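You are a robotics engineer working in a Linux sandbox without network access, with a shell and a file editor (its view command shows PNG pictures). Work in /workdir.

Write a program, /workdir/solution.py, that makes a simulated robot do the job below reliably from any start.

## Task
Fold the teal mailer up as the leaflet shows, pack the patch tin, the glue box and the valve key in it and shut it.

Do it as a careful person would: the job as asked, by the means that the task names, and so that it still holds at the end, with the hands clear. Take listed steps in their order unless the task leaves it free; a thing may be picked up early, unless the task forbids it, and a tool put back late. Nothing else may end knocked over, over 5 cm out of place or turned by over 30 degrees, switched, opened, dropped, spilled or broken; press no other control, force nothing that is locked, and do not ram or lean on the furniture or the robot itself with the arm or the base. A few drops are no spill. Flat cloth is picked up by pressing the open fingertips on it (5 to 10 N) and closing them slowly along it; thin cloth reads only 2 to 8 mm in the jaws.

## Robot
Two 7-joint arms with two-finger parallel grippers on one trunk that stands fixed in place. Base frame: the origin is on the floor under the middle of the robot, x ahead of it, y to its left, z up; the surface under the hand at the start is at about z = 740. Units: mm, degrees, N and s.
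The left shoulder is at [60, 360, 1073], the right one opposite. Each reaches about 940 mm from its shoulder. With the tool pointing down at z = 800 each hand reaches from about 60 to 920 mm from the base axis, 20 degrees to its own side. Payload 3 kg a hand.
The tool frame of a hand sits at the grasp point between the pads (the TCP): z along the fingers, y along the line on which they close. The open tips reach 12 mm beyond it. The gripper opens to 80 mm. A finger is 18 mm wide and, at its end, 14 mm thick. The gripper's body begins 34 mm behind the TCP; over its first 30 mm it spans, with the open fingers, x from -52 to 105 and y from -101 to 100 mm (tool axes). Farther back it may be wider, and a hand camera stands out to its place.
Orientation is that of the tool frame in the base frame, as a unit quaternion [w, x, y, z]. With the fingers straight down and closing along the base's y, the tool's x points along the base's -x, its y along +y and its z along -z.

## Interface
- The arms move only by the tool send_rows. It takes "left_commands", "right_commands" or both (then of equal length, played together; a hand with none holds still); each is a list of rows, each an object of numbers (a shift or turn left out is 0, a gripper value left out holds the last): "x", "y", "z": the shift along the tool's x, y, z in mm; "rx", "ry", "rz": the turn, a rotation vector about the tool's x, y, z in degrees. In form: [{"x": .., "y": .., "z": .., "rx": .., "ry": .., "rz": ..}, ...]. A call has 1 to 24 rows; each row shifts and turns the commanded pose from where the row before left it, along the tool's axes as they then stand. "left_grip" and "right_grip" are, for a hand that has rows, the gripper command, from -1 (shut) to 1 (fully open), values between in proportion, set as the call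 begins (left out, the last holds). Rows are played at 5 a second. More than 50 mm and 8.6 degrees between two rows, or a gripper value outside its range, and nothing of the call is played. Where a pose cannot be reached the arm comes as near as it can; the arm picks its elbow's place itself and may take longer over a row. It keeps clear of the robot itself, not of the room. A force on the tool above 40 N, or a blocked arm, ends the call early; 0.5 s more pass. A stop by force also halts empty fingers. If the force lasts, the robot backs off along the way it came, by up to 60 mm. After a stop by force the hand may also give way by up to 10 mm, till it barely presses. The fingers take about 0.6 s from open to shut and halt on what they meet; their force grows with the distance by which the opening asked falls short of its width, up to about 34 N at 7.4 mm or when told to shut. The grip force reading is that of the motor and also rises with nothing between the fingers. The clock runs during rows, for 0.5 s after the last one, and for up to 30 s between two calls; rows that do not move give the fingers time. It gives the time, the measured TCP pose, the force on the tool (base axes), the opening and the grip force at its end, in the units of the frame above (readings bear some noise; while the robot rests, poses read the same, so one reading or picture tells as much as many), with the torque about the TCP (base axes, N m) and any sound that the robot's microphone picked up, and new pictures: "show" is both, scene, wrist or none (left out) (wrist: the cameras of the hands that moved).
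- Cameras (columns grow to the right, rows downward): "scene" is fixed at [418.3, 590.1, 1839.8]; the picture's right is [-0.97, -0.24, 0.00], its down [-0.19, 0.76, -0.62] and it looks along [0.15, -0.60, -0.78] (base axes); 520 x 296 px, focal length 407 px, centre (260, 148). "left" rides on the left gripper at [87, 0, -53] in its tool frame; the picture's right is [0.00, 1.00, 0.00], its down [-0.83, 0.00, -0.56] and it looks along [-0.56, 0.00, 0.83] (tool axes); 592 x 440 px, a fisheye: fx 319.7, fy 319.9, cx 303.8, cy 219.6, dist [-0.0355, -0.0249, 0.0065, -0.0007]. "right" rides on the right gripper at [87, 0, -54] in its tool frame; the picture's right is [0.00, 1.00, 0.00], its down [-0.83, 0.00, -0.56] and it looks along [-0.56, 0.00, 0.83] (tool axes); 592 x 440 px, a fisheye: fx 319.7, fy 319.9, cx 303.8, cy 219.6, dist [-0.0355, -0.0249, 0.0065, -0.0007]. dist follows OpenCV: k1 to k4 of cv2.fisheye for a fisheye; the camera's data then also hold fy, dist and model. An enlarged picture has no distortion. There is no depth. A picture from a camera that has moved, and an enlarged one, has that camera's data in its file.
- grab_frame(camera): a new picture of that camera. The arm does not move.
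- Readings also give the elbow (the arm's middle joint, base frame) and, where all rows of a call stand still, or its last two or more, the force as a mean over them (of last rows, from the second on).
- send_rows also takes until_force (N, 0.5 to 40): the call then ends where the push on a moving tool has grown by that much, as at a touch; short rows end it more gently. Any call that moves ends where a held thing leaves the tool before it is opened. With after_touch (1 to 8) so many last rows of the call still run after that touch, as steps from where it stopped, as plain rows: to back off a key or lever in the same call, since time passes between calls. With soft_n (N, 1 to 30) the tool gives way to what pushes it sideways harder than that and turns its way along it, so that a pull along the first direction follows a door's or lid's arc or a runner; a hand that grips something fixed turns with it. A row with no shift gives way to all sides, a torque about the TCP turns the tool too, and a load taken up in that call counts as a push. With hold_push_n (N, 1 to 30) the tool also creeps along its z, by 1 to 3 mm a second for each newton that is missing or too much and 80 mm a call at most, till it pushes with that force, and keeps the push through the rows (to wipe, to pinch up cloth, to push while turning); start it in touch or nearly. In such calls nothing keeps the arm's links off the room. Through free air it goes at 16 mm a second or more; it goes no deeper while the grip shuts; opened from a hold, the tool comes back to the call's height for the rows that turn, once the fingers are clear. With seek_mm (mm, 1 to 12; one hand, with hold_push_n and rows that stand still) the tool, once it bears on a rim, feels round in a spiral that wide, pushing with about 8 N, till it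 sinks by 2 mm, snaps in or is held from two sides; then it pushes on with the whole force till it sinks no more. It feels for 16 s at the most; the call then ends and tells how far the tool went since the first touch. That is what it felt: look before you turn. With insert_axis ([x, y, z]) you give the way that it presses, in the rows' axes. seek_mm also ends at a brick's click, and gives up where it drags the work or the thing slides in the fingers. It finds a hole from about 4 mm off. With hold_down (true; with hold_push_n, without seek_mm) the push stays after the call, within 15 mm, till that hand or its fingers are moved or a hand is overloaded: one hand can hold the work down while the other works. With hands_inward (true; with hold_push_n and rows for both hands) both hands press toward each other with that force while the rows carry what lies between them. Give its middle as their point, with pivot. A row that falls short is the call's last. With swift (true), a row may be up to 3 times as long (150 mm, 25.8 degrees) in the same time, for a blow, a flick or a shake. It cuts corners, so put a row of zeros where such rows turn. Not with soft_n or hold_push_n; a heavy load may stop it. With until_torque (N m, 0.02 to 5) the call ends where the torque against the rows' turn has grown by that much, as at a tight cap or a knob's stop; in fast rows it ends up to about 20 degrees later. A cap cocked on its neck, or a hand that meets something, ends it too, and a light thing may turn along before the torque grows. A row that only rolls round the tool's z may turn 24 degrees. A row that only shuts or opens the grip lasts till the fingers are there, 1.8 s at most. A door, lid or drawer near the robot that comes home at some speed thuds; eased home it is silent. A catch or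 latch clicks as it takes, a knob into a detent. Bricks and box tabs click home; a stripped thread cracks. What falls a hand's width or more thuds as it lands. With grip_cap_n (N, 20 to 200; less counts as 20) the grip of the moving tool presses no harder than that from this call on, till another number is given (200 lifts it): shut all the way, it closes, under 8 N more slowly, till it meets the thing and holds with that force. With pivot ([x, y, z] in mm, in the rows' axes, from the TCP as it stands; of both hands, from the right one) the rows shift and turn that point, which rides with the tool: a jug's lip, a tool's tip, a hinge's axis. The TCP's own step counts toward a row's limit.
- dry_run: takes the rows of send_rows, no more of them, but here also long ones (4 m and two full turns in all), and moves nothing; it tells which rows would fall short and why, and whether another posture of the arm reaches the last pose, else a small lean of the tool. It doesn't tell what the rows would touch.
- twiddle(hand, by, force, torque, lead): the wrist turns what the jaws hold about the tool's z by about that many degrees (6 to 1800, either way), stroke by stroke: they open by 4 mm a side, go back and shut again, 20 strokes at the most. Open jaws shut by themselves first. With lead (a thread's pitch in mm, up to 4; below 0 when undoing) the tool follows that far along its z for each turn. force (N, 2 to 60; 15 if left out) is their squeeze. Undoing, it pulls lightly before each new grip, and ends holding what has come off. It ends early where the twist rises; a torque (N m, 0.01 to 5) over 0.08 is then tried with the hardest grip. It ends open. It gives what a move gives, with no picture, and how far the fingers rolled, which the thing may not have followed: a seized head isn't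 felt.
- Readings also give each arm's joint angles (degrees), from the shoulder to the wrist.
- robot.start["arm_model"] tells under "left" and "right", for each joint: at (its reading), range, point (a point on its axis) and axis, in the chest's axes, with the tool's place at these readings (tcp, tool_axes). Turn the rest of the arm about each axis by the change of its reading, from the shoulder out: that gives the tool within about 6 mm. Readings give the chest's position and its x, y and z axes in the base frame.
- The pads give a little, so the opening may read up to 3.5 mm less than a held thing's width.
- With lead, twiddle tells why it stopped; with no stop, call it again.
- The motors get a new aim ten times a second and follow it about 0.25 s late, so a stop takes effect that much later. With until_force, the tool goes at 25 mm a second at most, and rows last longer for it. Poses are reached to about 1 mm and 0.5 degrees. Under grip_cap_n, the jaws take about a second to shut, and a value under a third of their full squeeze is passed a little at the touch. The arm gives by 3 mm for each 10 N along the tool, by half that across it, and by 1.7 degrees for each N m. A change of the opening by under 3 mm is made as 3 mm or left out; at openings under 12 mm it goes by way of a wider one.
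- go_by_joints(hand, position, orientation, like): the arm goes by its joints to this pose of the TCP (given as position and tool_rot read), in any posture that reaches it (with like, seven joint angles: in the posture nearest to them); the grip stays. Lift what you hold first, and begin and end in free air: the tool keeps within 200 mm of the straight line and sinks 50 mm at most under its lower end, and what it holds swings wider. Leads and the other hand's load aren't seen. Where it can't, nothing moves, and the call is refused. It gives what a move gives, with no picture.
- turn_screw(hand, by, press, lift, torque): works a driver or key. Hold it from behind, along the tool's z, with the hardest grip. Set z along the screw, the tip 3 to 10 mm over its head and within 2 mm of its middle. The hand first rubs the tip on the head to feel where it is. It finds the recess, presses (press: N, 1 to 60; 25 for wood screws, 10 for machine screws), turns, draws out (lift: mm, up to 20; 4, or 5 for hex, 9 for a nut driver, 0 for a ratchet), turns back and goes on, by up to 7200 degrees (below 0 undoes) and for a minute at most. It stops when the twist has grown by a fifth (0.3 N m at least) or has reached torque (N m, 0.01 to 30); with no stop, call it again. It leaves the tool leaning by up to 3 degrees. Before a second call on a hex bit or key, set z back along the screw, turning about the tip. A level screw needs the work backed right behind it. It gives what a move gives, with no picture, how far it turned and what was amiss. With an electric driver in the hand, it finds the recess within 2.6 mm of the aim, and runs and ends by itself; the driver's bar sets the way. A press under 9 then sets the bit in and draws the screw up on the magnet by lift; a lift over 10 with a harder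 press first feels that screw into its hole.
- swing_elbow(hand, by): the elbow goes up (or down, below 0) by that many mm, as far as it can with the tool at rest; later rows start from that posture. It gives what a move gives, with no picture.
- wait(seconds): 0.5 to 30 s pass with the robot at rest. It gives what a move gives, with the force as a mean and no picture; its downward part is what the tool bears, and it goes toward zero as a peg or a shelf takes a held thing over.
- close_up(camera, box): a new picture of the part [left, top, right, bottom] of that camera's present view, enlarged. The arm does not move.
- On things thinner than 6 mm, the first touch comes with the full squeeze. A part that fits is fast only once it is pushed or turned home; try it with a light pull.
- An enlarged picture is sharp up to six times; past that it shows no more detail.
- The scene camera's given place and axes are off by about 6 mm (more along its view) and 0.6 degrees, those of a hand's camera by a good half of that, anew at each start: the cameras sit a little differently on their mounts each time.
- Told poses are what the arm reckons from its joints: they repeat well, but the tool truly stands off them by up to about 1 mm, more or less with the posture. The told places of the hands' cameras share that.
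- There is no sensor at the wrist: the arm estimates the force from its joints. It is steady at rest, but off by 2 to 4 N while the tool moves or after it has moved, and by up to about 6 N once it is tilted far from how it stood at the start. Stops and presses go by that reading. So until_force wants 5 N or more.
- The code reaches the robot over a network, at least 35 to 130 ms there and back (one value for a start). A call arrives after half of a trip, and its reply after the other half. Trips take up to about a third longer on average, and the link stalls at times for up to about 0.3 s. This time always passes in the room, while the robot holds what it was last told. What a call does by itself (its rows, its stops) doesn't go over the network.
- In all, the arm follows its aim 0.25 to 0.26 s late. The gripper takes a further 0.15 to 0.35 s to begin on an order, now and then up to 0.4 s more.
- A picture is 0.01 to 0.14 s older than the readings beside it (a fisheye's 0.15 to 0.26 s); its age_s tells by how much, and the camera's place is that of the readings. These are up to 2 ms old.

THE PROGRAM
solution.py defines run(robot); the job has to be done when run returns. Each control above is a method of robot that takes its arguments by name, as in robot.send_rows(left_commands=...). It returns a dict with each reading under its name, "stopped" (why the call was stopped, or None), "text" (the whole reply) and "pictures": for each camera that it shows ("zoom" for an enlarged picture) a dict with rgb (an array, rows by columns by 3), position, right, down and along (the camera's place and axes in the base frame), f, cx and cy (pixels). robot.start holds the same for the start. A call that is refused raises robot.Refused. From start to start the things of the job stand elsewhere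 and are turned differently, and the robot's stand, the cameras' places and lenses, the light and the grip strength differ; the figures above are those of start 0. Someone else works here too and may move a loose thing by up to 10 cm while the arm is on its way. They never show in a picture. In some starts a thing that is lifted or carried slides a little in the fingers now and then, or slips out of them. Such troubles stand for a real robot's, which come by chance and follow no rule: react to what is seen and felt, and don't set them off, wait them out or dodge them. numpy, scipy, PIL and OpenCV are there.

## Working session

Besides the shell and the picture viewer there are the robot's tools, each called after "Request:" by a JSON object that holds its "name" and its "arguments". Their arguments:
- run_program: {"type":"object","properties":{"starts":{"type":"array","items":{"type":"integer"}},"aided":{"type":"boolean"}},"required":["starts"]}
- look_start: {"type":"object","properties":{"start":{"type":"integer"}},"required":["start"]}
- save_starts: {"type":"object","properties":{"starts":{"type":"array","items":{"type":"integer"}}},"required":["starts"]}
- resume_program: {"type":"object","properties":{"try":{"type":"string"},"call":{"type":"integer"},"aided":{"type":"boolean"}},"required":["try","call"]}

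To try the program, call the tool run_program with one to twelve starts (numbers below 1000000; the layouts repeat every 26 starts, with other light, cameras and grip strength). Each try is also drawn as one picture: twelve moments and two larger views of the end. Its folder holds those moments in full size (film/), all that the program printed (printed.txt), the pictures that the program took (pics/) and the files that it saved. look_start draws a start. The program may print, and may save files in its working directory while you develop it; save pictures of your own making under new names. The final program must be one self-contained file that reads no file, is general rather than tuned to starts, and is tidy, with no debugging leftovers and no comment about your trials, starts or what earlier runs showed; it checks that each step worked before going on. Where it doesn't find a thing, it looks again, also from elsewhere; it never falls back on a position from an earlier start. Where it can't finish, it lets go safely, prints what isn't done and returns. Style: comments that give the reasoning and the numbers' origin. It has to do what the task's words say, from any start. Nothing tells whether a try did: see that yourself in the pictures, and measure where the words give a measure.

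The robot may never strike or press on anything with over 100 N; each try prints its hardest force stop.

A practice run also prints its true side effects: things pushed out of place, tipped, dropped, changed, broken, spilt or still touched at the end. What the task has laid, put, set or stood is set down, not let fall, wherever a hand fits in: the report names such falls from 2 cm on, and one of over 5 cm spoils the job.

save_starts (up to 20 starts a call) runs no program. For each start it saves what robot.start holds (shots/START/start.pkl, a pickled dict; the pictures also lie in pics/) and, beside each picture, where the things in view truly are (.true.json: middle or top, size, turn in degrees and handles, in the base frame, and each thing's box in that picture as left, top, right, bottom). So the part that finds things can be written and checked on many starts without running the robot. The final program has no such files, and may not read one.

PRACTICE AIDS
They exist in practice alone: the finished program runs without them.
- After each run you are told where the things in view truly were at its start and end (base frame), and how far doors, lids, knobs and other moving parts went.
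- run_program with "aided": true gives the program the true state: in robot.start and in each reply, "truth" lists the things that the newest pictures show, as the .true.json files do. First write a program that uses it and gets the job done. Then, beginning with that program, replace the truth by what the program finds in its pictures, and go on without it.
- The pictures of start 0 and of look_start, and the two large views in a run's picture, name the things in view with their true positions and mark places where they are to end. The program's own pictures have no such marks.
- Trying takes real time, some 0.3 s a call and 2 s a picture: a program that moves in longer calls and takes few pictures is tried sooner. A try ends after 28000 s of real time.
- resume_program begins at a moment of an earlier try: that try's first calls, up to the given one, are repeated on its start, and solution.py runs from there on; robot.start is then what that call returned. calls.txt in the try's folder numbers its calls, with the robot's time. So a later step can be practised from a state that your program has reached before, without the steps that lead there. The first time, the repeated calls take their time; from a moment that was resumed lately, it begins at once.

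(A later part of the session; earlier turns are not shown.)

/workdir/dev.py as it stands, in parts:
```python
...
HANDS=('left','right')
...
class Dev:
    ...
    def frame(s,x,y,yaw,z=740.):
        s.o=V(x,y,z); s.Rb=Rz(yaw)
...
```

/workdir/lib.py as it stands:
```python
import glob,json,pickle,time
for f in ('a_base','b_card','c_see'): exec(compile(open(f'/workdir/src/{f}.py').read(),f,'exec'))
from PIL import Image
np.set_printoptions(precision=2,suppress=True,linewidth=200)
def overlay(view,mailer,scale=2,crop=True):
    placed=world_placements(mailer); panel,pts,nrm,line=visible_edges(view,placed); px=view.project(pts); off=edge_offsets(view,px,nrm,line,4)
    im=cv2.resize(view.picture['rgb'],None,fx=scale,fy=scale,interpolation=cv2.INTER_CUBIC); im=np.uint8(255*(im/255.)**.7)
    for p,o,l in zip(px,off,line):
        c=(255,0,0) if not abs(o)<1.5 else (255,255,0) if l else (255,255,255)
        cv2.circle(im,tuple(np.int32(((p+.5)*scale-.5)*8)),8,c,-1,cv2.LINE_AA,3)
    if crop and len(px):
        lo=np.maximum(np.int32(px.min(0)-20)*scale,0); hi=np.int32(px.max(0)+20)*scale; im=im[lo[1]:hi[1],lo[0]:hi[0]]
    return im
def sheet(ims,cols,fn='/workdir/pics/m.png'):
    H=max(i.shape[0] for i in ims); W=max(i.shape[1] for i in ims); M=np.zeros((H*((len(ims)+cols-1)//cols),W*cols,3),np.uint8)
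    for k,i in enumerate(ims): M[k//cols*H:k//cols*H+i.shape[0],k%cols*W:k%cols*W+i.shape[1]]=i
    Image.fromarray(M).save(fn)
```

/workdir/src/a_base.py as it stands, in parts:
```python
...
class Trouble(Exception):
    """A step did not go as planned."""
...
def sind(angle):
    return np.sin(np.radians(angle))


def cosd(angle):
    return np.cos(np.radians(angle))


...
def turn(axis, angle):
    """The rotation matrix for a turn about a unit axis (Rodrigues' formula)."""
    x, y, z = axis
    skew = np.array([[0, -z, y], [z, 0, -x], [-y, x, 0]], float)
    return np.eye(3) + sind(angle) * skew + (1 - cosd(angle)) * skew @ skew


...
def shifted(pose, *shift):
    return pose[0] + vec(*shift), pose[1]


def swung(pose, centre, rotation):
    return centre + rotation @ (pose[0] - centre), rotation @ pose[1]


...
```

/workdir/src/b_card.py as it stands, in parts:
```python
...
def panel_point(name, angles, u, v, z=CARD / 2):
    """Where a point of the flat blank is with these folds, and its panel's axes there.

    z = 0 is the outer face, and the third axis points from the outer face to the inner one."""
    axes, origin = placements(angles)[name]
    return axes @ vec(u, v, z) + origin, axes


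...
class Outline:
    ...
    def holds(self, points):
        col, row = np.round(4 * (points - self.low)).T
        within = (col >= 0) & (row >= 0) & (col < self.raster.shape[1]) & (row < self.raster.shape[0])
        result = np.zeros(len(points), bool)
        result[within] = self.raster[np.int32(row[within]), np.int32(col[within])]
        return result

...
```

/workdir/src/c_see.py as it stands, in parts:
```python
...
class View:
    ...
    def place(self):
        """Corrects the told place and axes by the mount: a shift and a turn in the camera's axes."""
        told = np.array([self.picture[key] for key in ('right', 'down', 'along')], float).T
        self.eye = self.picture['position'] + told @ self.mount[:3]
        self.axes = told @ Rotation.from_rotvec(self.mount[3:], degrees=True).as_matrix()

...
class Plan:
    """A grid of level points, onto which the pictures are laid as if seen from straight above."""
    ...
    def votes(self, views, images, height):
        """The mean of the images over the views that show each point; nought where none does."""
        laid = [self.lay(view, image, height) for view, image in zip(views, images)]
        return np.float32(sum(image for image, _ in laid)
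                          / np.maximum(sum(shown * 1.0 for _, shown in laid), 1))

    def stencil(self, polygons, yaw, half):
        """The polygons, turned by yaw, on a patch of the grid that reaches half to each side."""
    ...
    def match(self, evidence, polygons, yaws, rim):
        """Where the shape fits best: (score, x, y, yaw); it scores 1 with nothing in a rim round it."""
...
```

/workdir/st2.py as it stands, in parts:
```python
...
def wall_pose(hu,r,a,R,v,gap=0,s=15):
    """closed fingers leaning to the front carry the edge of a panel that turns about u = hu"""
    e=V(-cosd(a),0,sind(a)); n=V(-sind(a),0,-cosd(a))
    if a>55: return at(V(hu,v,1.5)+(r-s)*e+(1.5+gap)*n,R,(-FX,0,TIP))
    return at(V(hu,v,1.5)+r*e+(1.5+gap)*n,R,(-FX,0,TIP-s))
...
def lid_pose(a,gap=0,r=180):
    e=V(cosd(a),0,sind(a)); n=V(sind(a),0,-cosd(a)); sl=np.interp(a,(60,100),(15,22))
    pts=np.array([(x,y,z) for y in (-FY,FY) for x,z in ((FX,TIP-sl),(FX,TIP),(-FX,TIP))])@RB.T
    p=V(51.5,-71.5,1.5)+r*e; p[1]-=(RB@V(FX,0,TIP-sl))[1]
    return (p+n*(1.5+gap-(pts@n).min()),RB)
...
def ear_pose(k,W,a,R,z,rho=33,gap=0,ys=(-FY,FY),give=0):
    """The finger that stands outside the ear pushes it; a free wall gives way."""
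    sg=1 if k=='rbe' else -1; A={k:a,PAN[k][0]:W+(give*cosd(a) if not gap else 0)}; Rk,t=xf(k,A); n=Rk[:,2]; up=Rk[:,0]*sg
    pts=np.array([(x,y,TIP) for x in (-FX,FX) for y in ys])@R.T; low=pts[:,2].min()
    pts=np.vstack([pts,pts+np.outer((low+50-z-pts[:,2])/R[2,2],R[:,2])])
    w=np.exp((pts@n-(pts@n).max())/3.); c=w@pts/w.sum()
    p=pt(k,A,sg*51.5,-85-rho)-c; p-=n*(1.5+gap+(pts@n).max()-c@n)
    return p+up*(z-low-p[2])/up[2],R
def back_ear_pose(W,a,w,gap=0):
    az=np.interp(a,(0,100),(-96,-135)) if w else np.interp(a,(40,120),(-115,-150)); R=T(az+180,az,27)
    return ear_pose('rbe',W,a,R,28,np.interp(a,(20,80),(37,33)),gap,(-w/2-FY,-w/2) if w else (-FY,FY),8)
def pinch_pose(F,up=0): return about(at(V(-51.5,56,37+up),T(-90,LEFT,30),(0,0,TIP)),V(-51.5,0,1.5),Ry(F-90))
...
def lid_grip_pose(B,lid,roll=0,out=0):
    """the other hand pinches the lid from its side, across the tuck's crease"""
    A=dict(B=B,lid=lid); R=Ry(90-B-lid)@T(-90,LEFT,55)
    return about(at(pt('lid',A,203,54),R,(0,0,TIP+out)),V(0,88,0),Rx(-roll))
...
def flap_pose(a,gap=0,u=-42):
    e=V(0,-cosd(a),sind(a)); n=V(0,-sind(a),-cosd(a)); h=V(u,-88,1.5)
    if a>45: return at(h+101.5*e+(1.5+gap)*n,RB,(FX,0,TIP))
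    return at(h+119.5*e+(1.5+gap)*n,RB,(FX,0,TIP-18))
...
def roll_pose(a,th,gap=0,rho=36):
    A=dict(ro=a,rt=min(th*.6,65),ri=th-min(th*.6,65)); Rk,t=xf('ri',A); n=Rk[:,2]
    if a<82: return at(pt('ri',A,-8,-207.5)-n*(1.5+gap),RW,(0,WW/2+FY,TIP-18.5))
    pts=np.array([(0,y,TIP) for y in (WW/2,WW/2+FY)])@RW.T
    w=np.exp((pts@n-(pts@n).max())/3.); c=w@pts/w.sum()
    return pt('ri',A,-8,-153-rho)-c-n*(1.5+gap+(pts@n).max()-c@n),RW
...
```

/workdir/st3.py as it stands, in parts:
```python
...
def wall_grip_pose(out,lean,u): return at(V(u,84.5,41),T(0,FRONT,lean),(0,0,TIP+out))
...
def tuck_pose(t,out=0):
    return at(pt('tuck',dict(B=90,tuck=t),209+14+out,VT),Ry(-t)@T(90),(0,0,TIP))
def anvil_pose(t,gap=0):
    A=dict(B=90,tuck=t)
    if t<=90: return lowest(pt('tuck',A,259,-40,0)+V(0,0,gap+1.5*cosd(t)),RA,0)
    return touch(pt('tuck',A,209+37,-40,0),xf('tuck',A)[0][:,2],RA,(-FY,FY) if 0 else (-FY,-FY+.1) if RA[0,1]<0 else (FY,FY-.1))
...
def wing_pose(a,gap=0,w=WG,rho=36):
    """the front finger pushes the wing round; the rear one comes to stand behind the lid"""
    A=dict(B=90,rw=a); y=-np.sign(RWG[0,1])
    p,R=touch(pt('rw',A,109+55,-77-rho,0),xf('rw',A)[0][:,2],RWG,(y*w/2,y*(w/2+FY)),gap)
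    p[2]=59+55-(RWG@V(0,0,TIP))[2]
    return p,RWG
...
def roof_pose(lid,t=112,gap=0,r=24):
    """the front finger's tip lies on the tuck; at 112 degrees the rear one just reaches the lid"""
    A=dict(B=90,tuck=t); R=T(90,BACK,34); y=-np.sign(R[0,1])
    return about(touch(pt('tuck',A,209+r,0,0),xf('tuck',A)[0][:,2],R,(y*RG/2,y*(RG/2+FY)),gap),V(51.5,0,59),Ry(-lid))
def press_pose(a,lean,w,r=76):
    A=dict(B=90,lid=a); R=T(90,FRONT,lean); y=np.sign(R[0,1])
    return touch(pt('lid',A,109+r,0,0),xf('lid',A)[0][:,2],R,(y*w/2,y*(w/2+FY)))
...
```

View /workdir/pics/m.png

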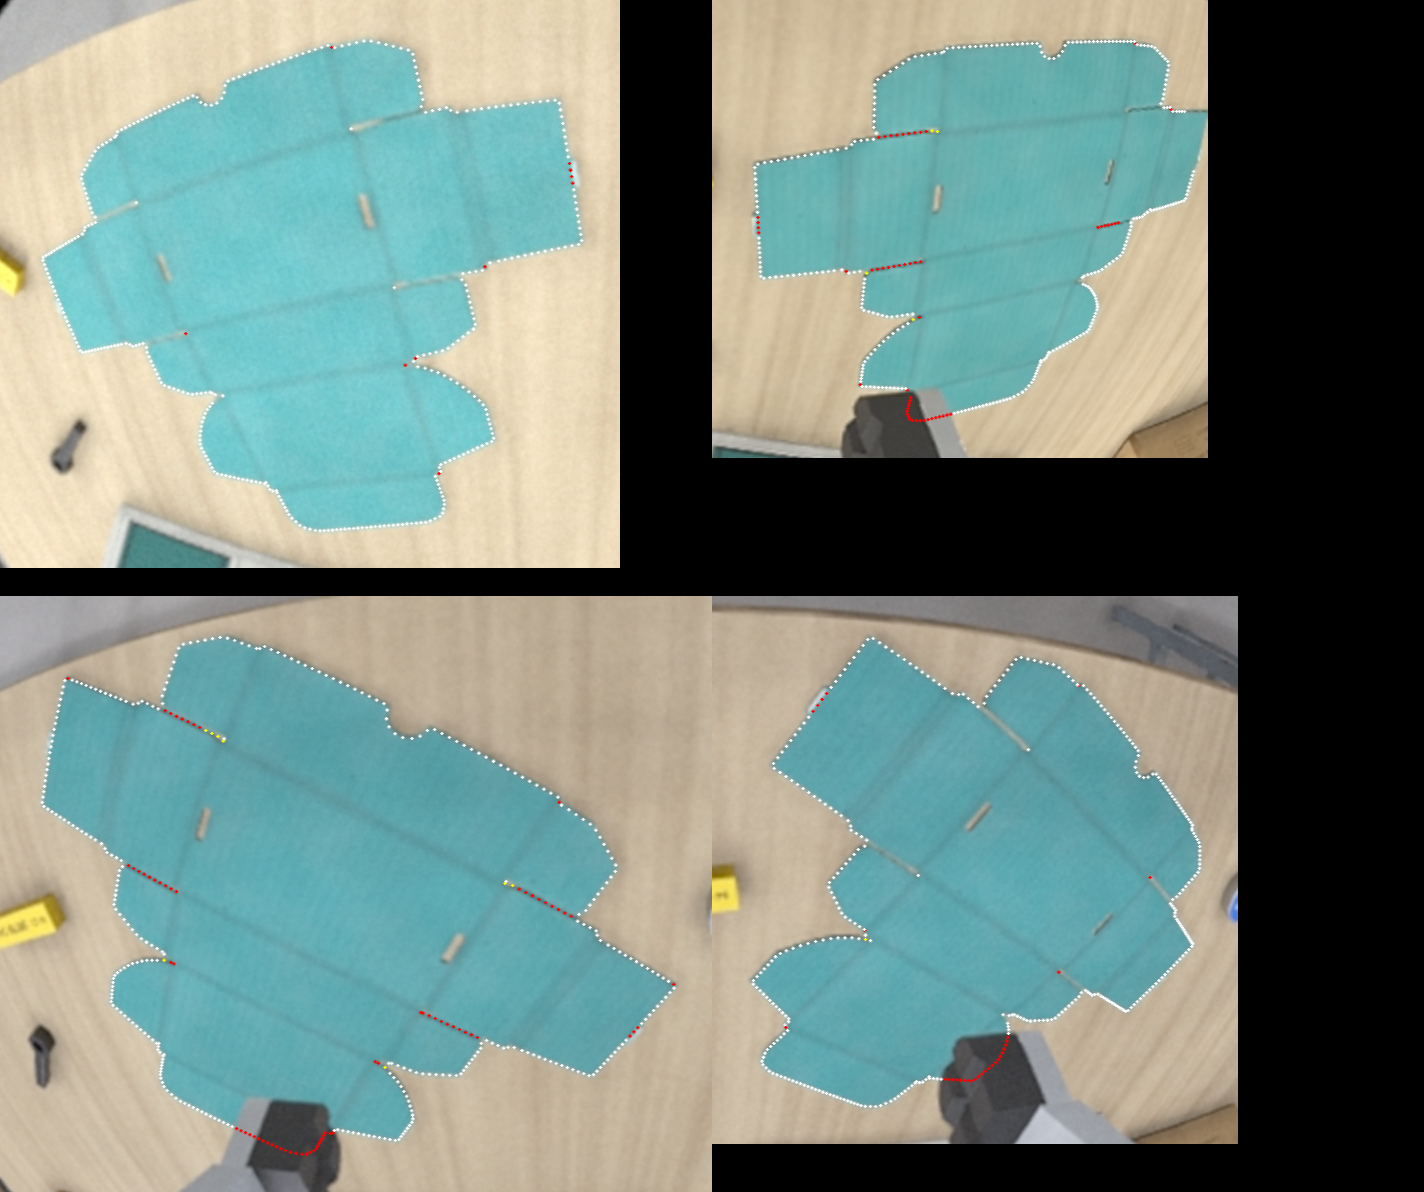

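```bash
cd /workdir/src; cat > d_things.py <<'E'
def find_edge(views):
    """The table's near edge: where it crosses y = 0, and the yaw of its inward normal."""
    plan = Plan((200, 700), (-400, 400), 2)
    wood = plan.votes(views, [view.wood for view in views], 0)
    x, y = np.moveaxis(plan.points, -1, 0)
    best = (0.0, 0, 0)
    for yaw in np.arange(-10, 10.1, 0.5):
        strip = np.int32((x + y * np.tan(np.radians(yaw))) / plan.cell).ravel()
        share = np.bincount(strip, wood.ravel()) / np.maximum(np.bincount(strip), 1)
        rise = np.convolve(share, [1, 1, 1, -1, -1, -1], 'same') / 3
        best = max(best, (rise.max(), np.argmax(rise) * plan.cell, yaw))
    return best[1:] if best[0] > 0.3 else None


def rectangle(u_low, u_high, v_low, v_high):
    return [(u_low, v_low), (u_high, v_low), (u_high, v_high), (u_low, v_high)]


def disc(u, radius):
    return [(u + radius * cosd(angle), radius * sind(angle)) for angle in range(0, 360, 20)]


class Thing:
    """One of the three things to pack. All are 16 mm high."""
    HEIGHT = 16.0

    def __init__(self, name, outline, length, width, level, slot):
        self.name, self.outline, self.length = name, outline, length
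        self.width = width  # where the fingers take it
        self.level = level  # the height of the middle of what shows its colour
        self.slot = slot  # its v in the mailer

    def colour(self, view):
        red, green, blue = np.moveaxis(cv2.GaussianBlur(view.colour, (0, 0), 0.7), -1, 0)
        if self.name == 'patch tin':  # blue lid
            return (blue > 1.7 * green) & (red < 0.8 * green) & (blue > 0.3)
        if self.name == 'glue box':  # yellow all round
            return (blue < 0.72 * green) & (red < 1.15 * green) & (red > 0.8 * green) & (green > 0.2)
        return (green < 0.62) & (red > 0.66 * green) & (red < 0.98 * green) & (blue > 1.1 * green)

    def find(self, views, xs, ys, lift=0.0):
        """Its (x, y, yaw) within these bounds, lying so high over the table, or None."""
        plan = Plan(xs, ys, 2)
        evidence = plan.votes(views, [self.colour(view) for view in views], self.level + lift)
        yaws = range(0, 360, 10) if self.length > self.width else [0]
        score, *place = plan.match(evidence, self.outline, yaws, 12)
        if score < 0.33:
            return None
        # The middle and the long axis of the patch of colour are finer than the match's steps.
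        fine = Plan(*[(middle - 60, middle + 60.1) for middle in place[:2]], 0.5)
        evidence = fine.votes(views, [self.colour(view) for view in views], self.level + lift)
        near = cv2.dilate(fine.stencil(self.outline, place[2], 60), np.ones((29, 29), np.uint8))
        patch = cv2.morphologyEx(np.uint8(evidence > 0.45) * near, cv2.MORPH_OPEN, np.ones((5, 5)))
        if not patch.any():
            return None
        hull = cv2.fillConvexPoly(np.zeros_like(patch), cv2.convexHull(cv2.findNonZero(patch)), 1)
        points = fine.points[hull > 0]
        middle = points.mean(0)
        if self.length == self.width:
            return (*middle, 0.0)
        axis = np.linalg.eigh(np.cov(points.T))[1][:, 1]
        along = (points - middle) @ axis
        return (*(middle + axis * (along.max() + along.min()) / 2),
                np.degrees(np.arctan2(axis[1], axis[0])))


# They lie side by side, the long ones along u. The slots leave the fingers, 24 mm thick at the
# walls' top, clear of the side walls, and leave room for the lid's wings.
THINGS = (
    Thing('glue box', [rectangle(-45, 45, -12, 12)], 90, 24, 8, 37),
    Thing('valve key', [rectangle(-42, 20, -7, 7), disc(28, 13)], 84, 14, 7, -44),
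    Thing('patch tin', [disc(0, 23)], 50, 50, 16, -6),
)


E
cat > e_arms.py <<'E'
# ---------------------------------------------------------------------------------------------
# The arms
# ---------------------------------------------------------------------------------------------

TIP, FINGER_X, FINGER_Y = 12.2, 8.8, 14.0  # a fingertip: its end, half its width, its thickness
DOWN = np.diag([-1.0, 1, -1])  # fingers down, closing along v, the camera towards the robot
BACK, LEFT, FRONT, RIGHT = 0, 90, 180, -90
MIRROR = np.diag([1.0, -1, 1])


def tool(spin, side=0, lean=0):
    """Fingers down, spun about the vertical; then the hand is leant to a side (an azimuth)."""
    return turn(vec(-sind(side), cosd(side), 0), lean) @ turn(Z, spin) @ DOWN


def reach_with(offset, point, axes):
    """The pose with these axes that puts the tool's point at offset on the given point."""
    return vec(*point) - axes @ vec(*offset), axes


def fingertip(axes, ys):
    """The corners of the end of the finger that lies between these y, from the TCP."""
    return np.array([(x, y, TIP) for x in (-FINGER_X, FINGER_X) for y in ys]) @ axes.T


def touching(point, normal, axes, corners, gap=0.0):
    """The pose in which the foremost of the corners stands gap before the face at point.

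    The normal points into the face. A soft maximum lets the touch pass smoothly from corner to
    corner as the face turns."""
    depth = corners @ normal
    weight = np.exp((depth - depth.max()) / 3)
    contact = weight @ corners / weight.sum()
    return point - contact - normal * (gap + depth.max() - contact @ normal), axes


def row_by_row(starts, paths, step, swing):
    """Fills in the hands' paths, in step with each other, to rows of at most step mm and swing°."""
    rows, last = {hand: [] for hand in paths}, dict(starts)
    for index in range(max(len(path) for path in paths.values())):
        goals = {hand: path[min(index, len(path) - 1)] for hand, path in paths.items()}
        moves = {hand: (goal[0] - last[hand][0],
                        Rotation.from_matrix(last[hand][1].T @ goal[1]).as_rotvec(degrees=True))
                 for hand, goal in goals.items()}
        count = max(1, int(np.ceil(max(max(np.linalg.norm(shift) / step, np.linalg.norm(spin) / swing)
                                       for shift, spin in moves.values()) - 1e-6)))
        for hand, (shift, spin) in moves.items():
            position, axes = last[hand]
            rows[hand] += [(position + shift * part,
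                            axes @ Rotation.from_rotvec(spin * part, degrees=True).as_matrix())
                           for part in np.arange(1, count + 1) / count]
        last.update(goals)
    return rows


class Arms:
    """Plays paths, given in the base frame, and keeps track of where the hands were told to be."""

    def __init__(self, robot):
        self.robot, self.reply = robot, robot.start
        self.models = robot.start['arm_model']
        self.aims = {hand: self.measured(hand) for hand in HANDS}
        self.pressing = {}  # the aim of a hand that holds the mailer down
        self.carrying = False

    def measured(self, hand):
        w, x, y, z = self.reply[f'{hand}_tool_rot']
        return vec(*self.reply[f'{hand}_position']), Rotation.from_quat([x, y, z, w]).as_matrix()

    def commands(self, hand, poses):
        rows = []
        for pose in poses:
            position, axes = self.aims[hand]
            spin = Rotation.from_matrix(axes.T @ pose[1]).as_rotvec(degrees=True)
            values = np.r_[(pose[0] - position) @ axes, spin].round(4).tolist()
            rows.append(dict(zip(('x', 'y', 'z', 'rx', 'ry', 'rz'), values)))
            self.aims[hand] = pose
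        return rows

    def play(self, paths, grips, step=40.0, swing=8.0, still=0, retries=1, **options):
        """Gives False if it ended at a touch that was asked for. Grips are openings in mm."""
        rows = row_by_row(self.aims, paths, step, swing)
        rows = {hand: path + path[-1:] * still for hand, path in rows.items()}
        options.update({f'{hand}_grip': opening / 40 - 1 for hand, opening in grips.items()})
        false_alarms = 0
        while any(rows.values()):
            self.reply = self.robot.send_rows(
                **{f'{hand}_commands': self.commands(hand, path[:24]) for hand, path in rows.items()},
                **options)
            text = self.reply['text']
            if not self.reply['stopped'] and 'out of reach' not in text:
                rows = {hand: path[24:] for hand, path in rows.items()}
                continue
            self.aims = {hand: self.measured(hand) for hand in HANDS}
            row = re.search(r'stopped in row (\d+)', text)
            if 'as much as was asked' in text:
                return False
            if 'held thing left' in text and not self.carrying and false_alarms < 5:
                false_alarms += 1  # a flap that slides off a finger reads like a dropped load
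            elif row and retries > 0 and 'passed its limit' in text:
                retries -= 1
            else:
                raise Trouble(self.reply['stopped'] or 'a pose is out of reach')
            # Go on from just before the stop. A stop also takes a holding hand's push away.
            rest = {hand: path[max(0, int(row[1]) - 2 if row else 0):] for hand, path in rows.items()}
            rest = {**{hand: [aim] for hand, aim in self.pressing.items()}, **rest}
            rows = row_by_row(self.aims, rest, min(step, 5) if self.pressing else step, swing)
        return True

    def posture(self, hand, axes):
        """Joint angles with the elbow up and the wrist bent the usual way, for these tool axes.

        Left to itself in a long turn, the arm may flip over and then miss later poses."""
        model, upper_arm = self.models[hand], [0, 10, 0, 135]

        def miss(wrist):
            rotation = np.eye(3)
            for axis, angle, zero in zip(model['axis'], [*upper_arm, *wrist], model['at']):
                rotation = rotation @ turn(axis, angle - zero)
            return (rotation @ np.array(model['tool_axes']).T - axes).ravel()

        low, high = np.array(model['range'], float)[4:].T
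        low[1] = 5
        fits = [least_squares(miss, (roll, 50, spin), bounds=(low, high), x_scale=50)
                for roll in (-100, 0, 100) for spin in (-100, 0, 100)]
        return upper_arm + min(fits, key=lambda fit: fit.cost).x.tolist()

    def by_joints(self, hand, pose):
        x, y, z, w = Rotation.from_matrix(pose[1]).as_quat().tolist()
        self.reply = self.robot.go_by_joints(hand=hand, position=pose[0].tolist(),
                                             orientation=[w, x, y, z], like=self.posture(hand, pose[1]))
        if self.reply['stopped']:
            self.aims = {name: self.measured(name) for name in HANDS}
            raise Trouble(self.reply['stopped'])
        self.aims[hand] = pose

    def wait(self, seconds):
        self.reply = self.robot.wait(seconds=seconds)


class Hand:
    """One hand, moved in a frame on the table.

    The steps are written for the mailer's right side; a mirrored frame makes them serve the left."""
    TURNING_PLACE = (-30, 290, 230)  # beside the mailer, where the 200 mm wide body can swing round

    def __init__(self, arms, name, frame, mirrored=False):
        self.arms, self.name = arms, name
        self.flip = MIRROR if mirrored else np.eye(3)
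        self.origin = vec(frame['x'], frame['y'], TABLE)
        self.axes = turn(Z, frame['yaw']) @ self.flip
        self.outward = 1 if (name == 'left') != mirrored else -1

    def to_base(self, path):
        return [(self.origin + self.axes @ position, self.axes @ axes @ self.flip)
                for position, axes in ([path] if isinstance(path, tuple) else path)]

    def from_base(self, pose):
        return (pose[0] - self.origin) @ self.axes, self.axes.T @ pose[1] @ self.flip

    @property
    def aim(self):
        return self.from_base(self.arms.aims[self.name])

    @property
    def measured(self):
        return self.from_base(self.arms.measured(self.name))

    @property
    def opening(self):
        return self.arms.reply[f'{self.name}_grip_width']

    def go(self, path, grip=None, beside=None, **options):
        """Follows a pose or a list of poses; beside is another hand with a path to follow meanwhile."""
        paths = {hand.name: hand.to_base(way) for hand, way in [(self, path)] + [beside] * bool(beside)}
        return self.arms.play(paths, {} if grip is None else {self.name: grip}, **options)

    def shift(self, *shift, **options):
        return self.go(shifted(self.aim, *shift), **options)

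    def grip(self, opening, rows=2, **options):
        self.go(self.aim, opening, still=rows, **options)

    def turning_place(self):
        return vec(*self.TURNING_PLACE) * (1, self.outward, 1)

    def withdraw(self, axes=None, grip=None):
        """Goes out to the side and up, and there turns the hand to the given axes."""
        (u, v, z), present = self.aim
        clear = vec(u, self.outward * max(self.outward * v, 215), max(z, 110))
        if np.linalg.norm(self.aim[0] - self.turning_place()) > 40:
            try:
                self.go([(clear, present), (self.turning_place(), present)], grip, step=45, retries=0)
            except Trouble:
                # A leaning hand may fall short of the place; it only has to be clear of the mailer.
                if self.outward * self.aim[0][1] < 180 or self.aim[0][2] < 100:
                    raise
        if axes is not None:
            self.arms.by_joints(self.name, self.to_base((self.turning_place(), axes))[0])

    def come_to(self, pose, grip):
        self.withdraw(pose[1])
        self.go(pose, grip, step=45)

    def press(self, point, offset, axes, depth, start=8.0):
        """Holds the card down at point with the tool's point at offset, aimed depth into it.

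        The arm is a spring of about 2.3 N/mm. It lands slowly, or the knock would stop it."""
        heights = [*np.arange(start - 3, 1.5, -3), 1, 0, 0, -1, -3, *np.linspace(-5, -depth, 3)]
        self.go(reach_with(offset, vec(*point) + start * Z, axes), step=15)
        self.go([reach_with(offset, vec(*point) + max(height, -depth) * Z, axes) for height in heights],
                still=1, retries=2)
        self.arms.pressing[self.name] = self.arms.aims[self.name]
        if self.measured[0][2] - self.aim[0][2] < depth - 3:
            raise Trouble('the fingers found nothing to hold down')

    def lift(self, height):
        self.arms.pressing.pop(self.name, None)
        self.shift(0, 0, 16, step=6)
        self.shift(0, 0, height - 16)


E
cat > f_poses.py <<'E'
# ---------------------------------------------------------------------------------------------
# Where the fingers go. The right hand works on the right side, the left hand holds.
# ---------------------------------------------------------------------------------------------

SHUT = (-FINGER_Y, FINGER_Y)  # the y that the two shut fingers span
UPRIGHT = {'back wall': 90}
LID_HINGE = vec(WALL_U, 0, LID_CREASE - WALL_U + CARD / 2)  # with the back wall upright
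WALL_TOP = 61.0  # of a finished side wall


def looking_pose():
    """The camera looks down on the mailer at 48° from 330 mm, from the side and a little in front.

    From there both upright lid and flat flaps are in the picture, and clear of the fingers."""
    eye = vec(0, 0, 70) + 330 * vec(-cosd(48) * cosd(70), -cosd(48) * sind(70), sind(48))
    return reach_with((87, 0, -53), eye, tool(70, -110, 16))


def under_front(hinge_u, length, angle, gap=0.0, grab=15.0):
    """Shut fingers, leaning over the table's edge, carry the front edge round a crease at hinge_u.

    At first the edge rides on the fingers' side, grab from their end; later their end pushes."""
    axes, hinge = tool(0, FRONT, 35), vec(hinge_u, -30, CARD / 2)
    along, below = vec(-cosd(angle), 0, sind(angle)), vec(-sind(angle), 0, -cosd(angle))
    under = hinge + length * along + (CARD / 2 + gap) * below
    if angle > 55:
        return reach_with((-FINGER_X, 0, TIP), under - grab * along, axes)
    return reach_with((-FINGER_X, 0, TIP - grab), under, axes)


def under_lid(angle, gap=0.0):
    """Shut fingers from the right carry the side edge of the tuck, and with it the back wall."""
    axes, grab = tool(-90, RIGHT, 45), np.interp(angle, (60, 100), (15, 22))
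    corners = np.array([(x, y, z) for y in SHUT for x, z in
                        ((FINGER_X, TIP - grab), (FINGER_X, TIP), (-FINGER_X, TIP))]) @ axes.T
    below = vec(sind(angle), 0, -cosd(angle))
    position = vec(WALL_U, -71.5, CARD / 2) + 180 * vec(cosd(angle), 0, sind(angle))
    position[1] -= (axes @ vec(FINGER_X, 0, TIP - grab))[1]
    return position + below * (CARD / 2 + gap - (corners @ below).min()), axes


def at_ear(ear, wall, angle, axes, ys, height, lever, gap):
    """The finger between ys, its end at this height, touches the ear's outer face at lever."""
    sign = 1 if ear == 'right back ear' else -1
    point, panel = panel_point(ear, {ear: angle, PANELS[ear][0]: wall}, sign * WALL_U,
                               -EAR_CREASE - lever, 0)
    ends = fingertip(axes, ys)
    lowest = ends[:, 2].min()
    # A leaning finger may touch the ear's top edge, 50 mm up, before its end touches the face.
    higher = ends + np.outer((lowest + 50 - height - ends[:, 2]) / axes[2, 2], axes[:, 2])
    position, _ = touching(point, panel[:, 2], axes, np.vstack([ends, higher]), gap)
    up = sign * panel[:, 0]
    return position + up * (height - lowest - position[2]) / up[2], axes


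def at_front_ear(angle, gap=0.0):
    return at_ear('right front ear', 88, angle, tool(0, RIGHT, 12), SHUT, 22, 28, gap)


def at_back_ear(wall, angle, opening, gap=0.0):
    """The hand leans away from the lid, and turns with the ear so that only a fingertip touches."""
    if opening:
        side, ys = np.interp(angle, (0, 100), (-96, -135)), (-opening / 2 - FINGER_Y, -opening / 2)
    else:
        side, ys = np.interp(angle, (40, 120), (-115, -150)), SHUT
    wall += 0 if gap else 8 * cosd(angle)  # nothing holds the back wall, so it gives way a little
    return at_ear('right back ear', wall, angle, tool(side + 180, side, 27), ys, 28,
                  np.interp(angle, (20, 80), (37, 33)), gap)


def astride_front_wall(angle, up=0.0):
    pose = reach_with((0, 0, TIP), (-WALL_U, 56, 37 + up), tool(-90, LEFT, 30))
    return swung(pose, vec(-WALL_U, 0, CARD / 2), turn(Y, angle - 90))


def astride_lid(wall, lid, roll=0.0):
    """The left hand takes the lid from its side, across the tuck's crease; it can roll the mailer."""
    point, _ = panel_point('lid', {'back wall': wall, 'lid': lid}, TUCK_CREASE - 6, 54)
    pose = reach_with((0, 0, TIP), point, turn(Y, 90 - wall - lid) @ tool(-90, LEFT, 55))
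    return swung(pose, vec(0, WALL_V, 0), turn(X, -roll))


def under_flap(angle):
    """Shut fingers from the right carry the side flap by its end."""
    axes, length = tool(-90, RIGHT, 45), FLAP_END - WALL_V
    along, below = vec(0, -cosd(angle), sind(angle)), vec(0, -sind(angle), -cosd(angle))
    end = vec(-42, -WALL_V, CARD / 2) + length * along + CARD / 2 * below
    if angle > 45:
        return reach_with((FINGER_X, 0, TIP), end - 18 * along, axes)
    return reach_with((FINGER_X, 0, TIP - 18), end, axes)


ROLL_OPENING = 46.0


def rolling(outer, rolled, gap=0.0):
    """The inner finger raises the side flap and rolls it over; the other ends up outside the wall."""
    axes, top = tool(0, RIGHT, 8), min(0.6 * rolled, 65)  # the wall's top takes most of the roll first
    angles = {'right outer wall': outer, 'right wall top': top, 'right inner wall': rolled - top}
    if outer < 82:
        end, panel = panel_point('right inner wall', angles, -8, -FLAP_END, -gap)
        return reach_with((0, ROLL_OPENING / 2 + FINGER_Y, TIP - 18.5), end, axes)
    point, panel = panel_point('right inner wall', angles, -8, -ROLL_CREASE - 36, 0)
    corners = np.array([(0, ROLL_OPENING / 2 + y, TIP) for y in (0, FINGER_Y)]) @ axes.T
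    return touching(point, panel[:, 2], axes, corners, gap)


def astride_side_wall():
    """The left hand takes the finished left wall from the front, clear of the lid and its wings."""
    return reach_with((0, 0, TIP), (-20, 84.5, 41), tool(0, FRONT, 30))


def astride_tuck(angle):
    point, _ = panel_point('tuck', {**UPRIGHT, 'tuck': angle}, TUCK_CREASE + 14, -57)
    return reach_with((0, 0, TIP), point, turn(Y, -angle) @ tool(90))


def on_tuck(angle, gap=0.0):
    """Shut fingers push the tuck down: by its end while that stands up, then on its face."""
    axes, angles = tool(90, RIGHT, 10), {**UPRIGHT, 'tuck': angle}
    if angle <= 90:
        end, _ = panel_point('tuck', angles, TUCK_END, -40, 0)
        return touching(end, -Z, axes, fingertip(axes, SHUT), gap + CARD / 2 * cosd(angle))
    point, panel = panel_point('tuck', angles, TUCK_CREASE + 37, -40, 0)
    return touching(point, panel[:, 2], axes, fingertip(axes, SHUT), gap)


WING_OPENING, WING_LEVER = 50.0, 36.0


def at_wing(angle, opening=WING_OPENING, gap=0.0):
    """The front finger pushes the wing round; the rear one comes to stand behind the lid."""
    axes = tool(-90, RIGHT, 72)
    point, panel = panel_point('right wing', {**UPRIGHT, 'right wing': angle}, LID_CREASE + 55,
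                               -WING_CREASE - WING_LEVER, 0)
    front = -np.sign(axes[0, 1])
    finger = fingertip(axes, (front * opening / 2, front * (opening / 2 + FINGER_Y)))
    position, _ = touching(point, panel[:, 2], axes, finger, gap)
    position[2] = point[2] - TIP * axes[2, 2]
    return position, axes


# The tuck, bent to 112°, clears the front wall by 6 mm as it goes in, and stays ahead of the wings.
# With the lid it then makes a roof, on which two fingertips 31 mm apart sit 24 mm from the ridge.
ROOF_ANGLE, ROOF_OPENING = 112.0, 31.0


def on_roof(lid, tuck=ROOF_ANGLE, gap=0.0):
    axes = tool(90, BACK, (180 - ROOF_ANGLE) / 2)
    point, panel = panel_point('tuck', {**UPRIGHT, 'tuck': tuck}, TUCK_CREASE + 24, 0, 0)
    front = -np.sign(axes[0, 1])
    finger = fingertip(axes, (front * ROOF_OPENING / 2, front * (ROOF_OPENING / 2 + FINGER_Y)))
    return swung(touching(point, panel[:, 2], axes, finger, gap), LID_HINGE, turn(Y, -lid))


def on_lid(angle, lean, opening):
    """The rear finger presses the lid near its front edge; the other stands before the mailer."""
    axes = tool(90, FRONT, lean)
    point, panel = panel_point('lid', {**UPRIGHT, 'lid': angle}, TUCK_CREASE - 23, 0, 0)
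    rear = np.sign(axes[0, 1])
    finger = fingertip(axes, (rear * opening / 2, rear * (opening / 2 + FINGER_Y)))
    return touching(point, panel[:, 2], axes, finger)


E
cd ..; python - <<'E'
import col as O
from lib import *
for f in ('d_things','e_arms','f_poses'): exec(open(f'/workdir/src/{f}.py').read())
def cmp(n,a,b): print(n,a[0]-b[0],abs(a[1]-b[1]).max().round(3))
for a in (0,40,100,160): cmp('front',under_front(-51.5,57,a,2,9),O.wall_pose(-51.5,57,a,O.RF,-30,2,9))
for a in (15,80,140): cmp('lid',under_lid(a,3),O.lid_pose(a,3))
for a in (-35,60,180): cmp('fe',at_front_ear(a,3),O.ear_pose('rfe',88,a,O.RFE,22,28,3))
for a,w,g in ((0,50,12),(60,50,0),(100,0,0),(150,0,0)): cmp('be',at_back_ear(67,a,w,g),O.back_ear_pose(67,a,w,g))
cmp('pf',astride_front_wall(83,5),O.pinch_pose(83,5)); cmp('lg',astride_lid(70,4,8),O.lid_grip_pose(70,4,8))
for a in (25,80): cmp('flap',under_flap(a),O.flap_pose(a))
for a,t,g in ((34,0,10),(85,0,0),(91,100,0),(91,150,0)): cmp('roll',rolling(a,t,g),O.roll_pose(a,t,g))
cmp('wg',astride_side_wall(),O.wall_grip_pose(0,30,-20)); cmp('tk',astride_tuck(40),O.tuck_pose(40))
for a in (40,90,96,144): cmp('anvil',on_tuck(a,0),O.anvil_pose(a,0))
for a in (0,100,160): cmp('wing',at_wing(a,20,2),O.wing_pose(a,2,20))
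cmp('roof',on_roof(30,100,3),O.roof_pose(30,100,3)); cmp('press',on_lid(80,4,40),O.press_pose(80,4,40,77)); print(looking_pose())
E
```

```text
front [0. 0. 0.] 0.0
front [ 0.  0. -0.] 0.0
front [0. 0. 0.] 0.0
front [0. 0. 0.] 0.0
lid [0. 0. 0.] 0.0
lid [0. 0. 0.] 0.0
lid [0. 0. 0.] 0.0
fe [0. 0. 0.] 0.0
fe [0. 0. 0.] 0.0
fe [-0.  0.  0.] 0.0
be [-0.  0.  0.] 0.0
be [-0.  0.  0.] 0.0
be [-0.  0.  0.] 0.0
be [-0.  0.  0.] 0.0
pf [0. 0. 0.] 0.0
lg [0. 0. 0.] 0.0
flap [0. 0. 0.] 0.0
flap [0. 0. 0.] 0.0
roll [ 0. -0.  0.] 0.0
roll [-0. -0.  0.] 0.0
roll [ 0. -0. -0.] 0.0
roll [-0.  0.  0.] 0.0
wg [0. 0. 0.] 0.0
tk [-0.  0.  0.] 0.0
anvil [-0.  0. -0.] 0.0
anvil [-0.  0.  0.] 0.0
anvil [ 7.53 -0.    0.79] 0.0
anvil [-0.01  0.   -0.02] 0.0
wing [0. 0. 0.] 0.0
wing [-0.  0.  0.] 0.0
wing [-0.  0.  0.] 0.0
roof [-0.  0. -0.] 0.0
press [ 0. -0.  0.] 0.0
(array([ -41.92, -115.18,  288.27]), array([[-0.33, -0.94,  0.09],
       [-0.9 ,  0.34,  0.26],
       [-0.28,  0.  , -0.96]]))
```

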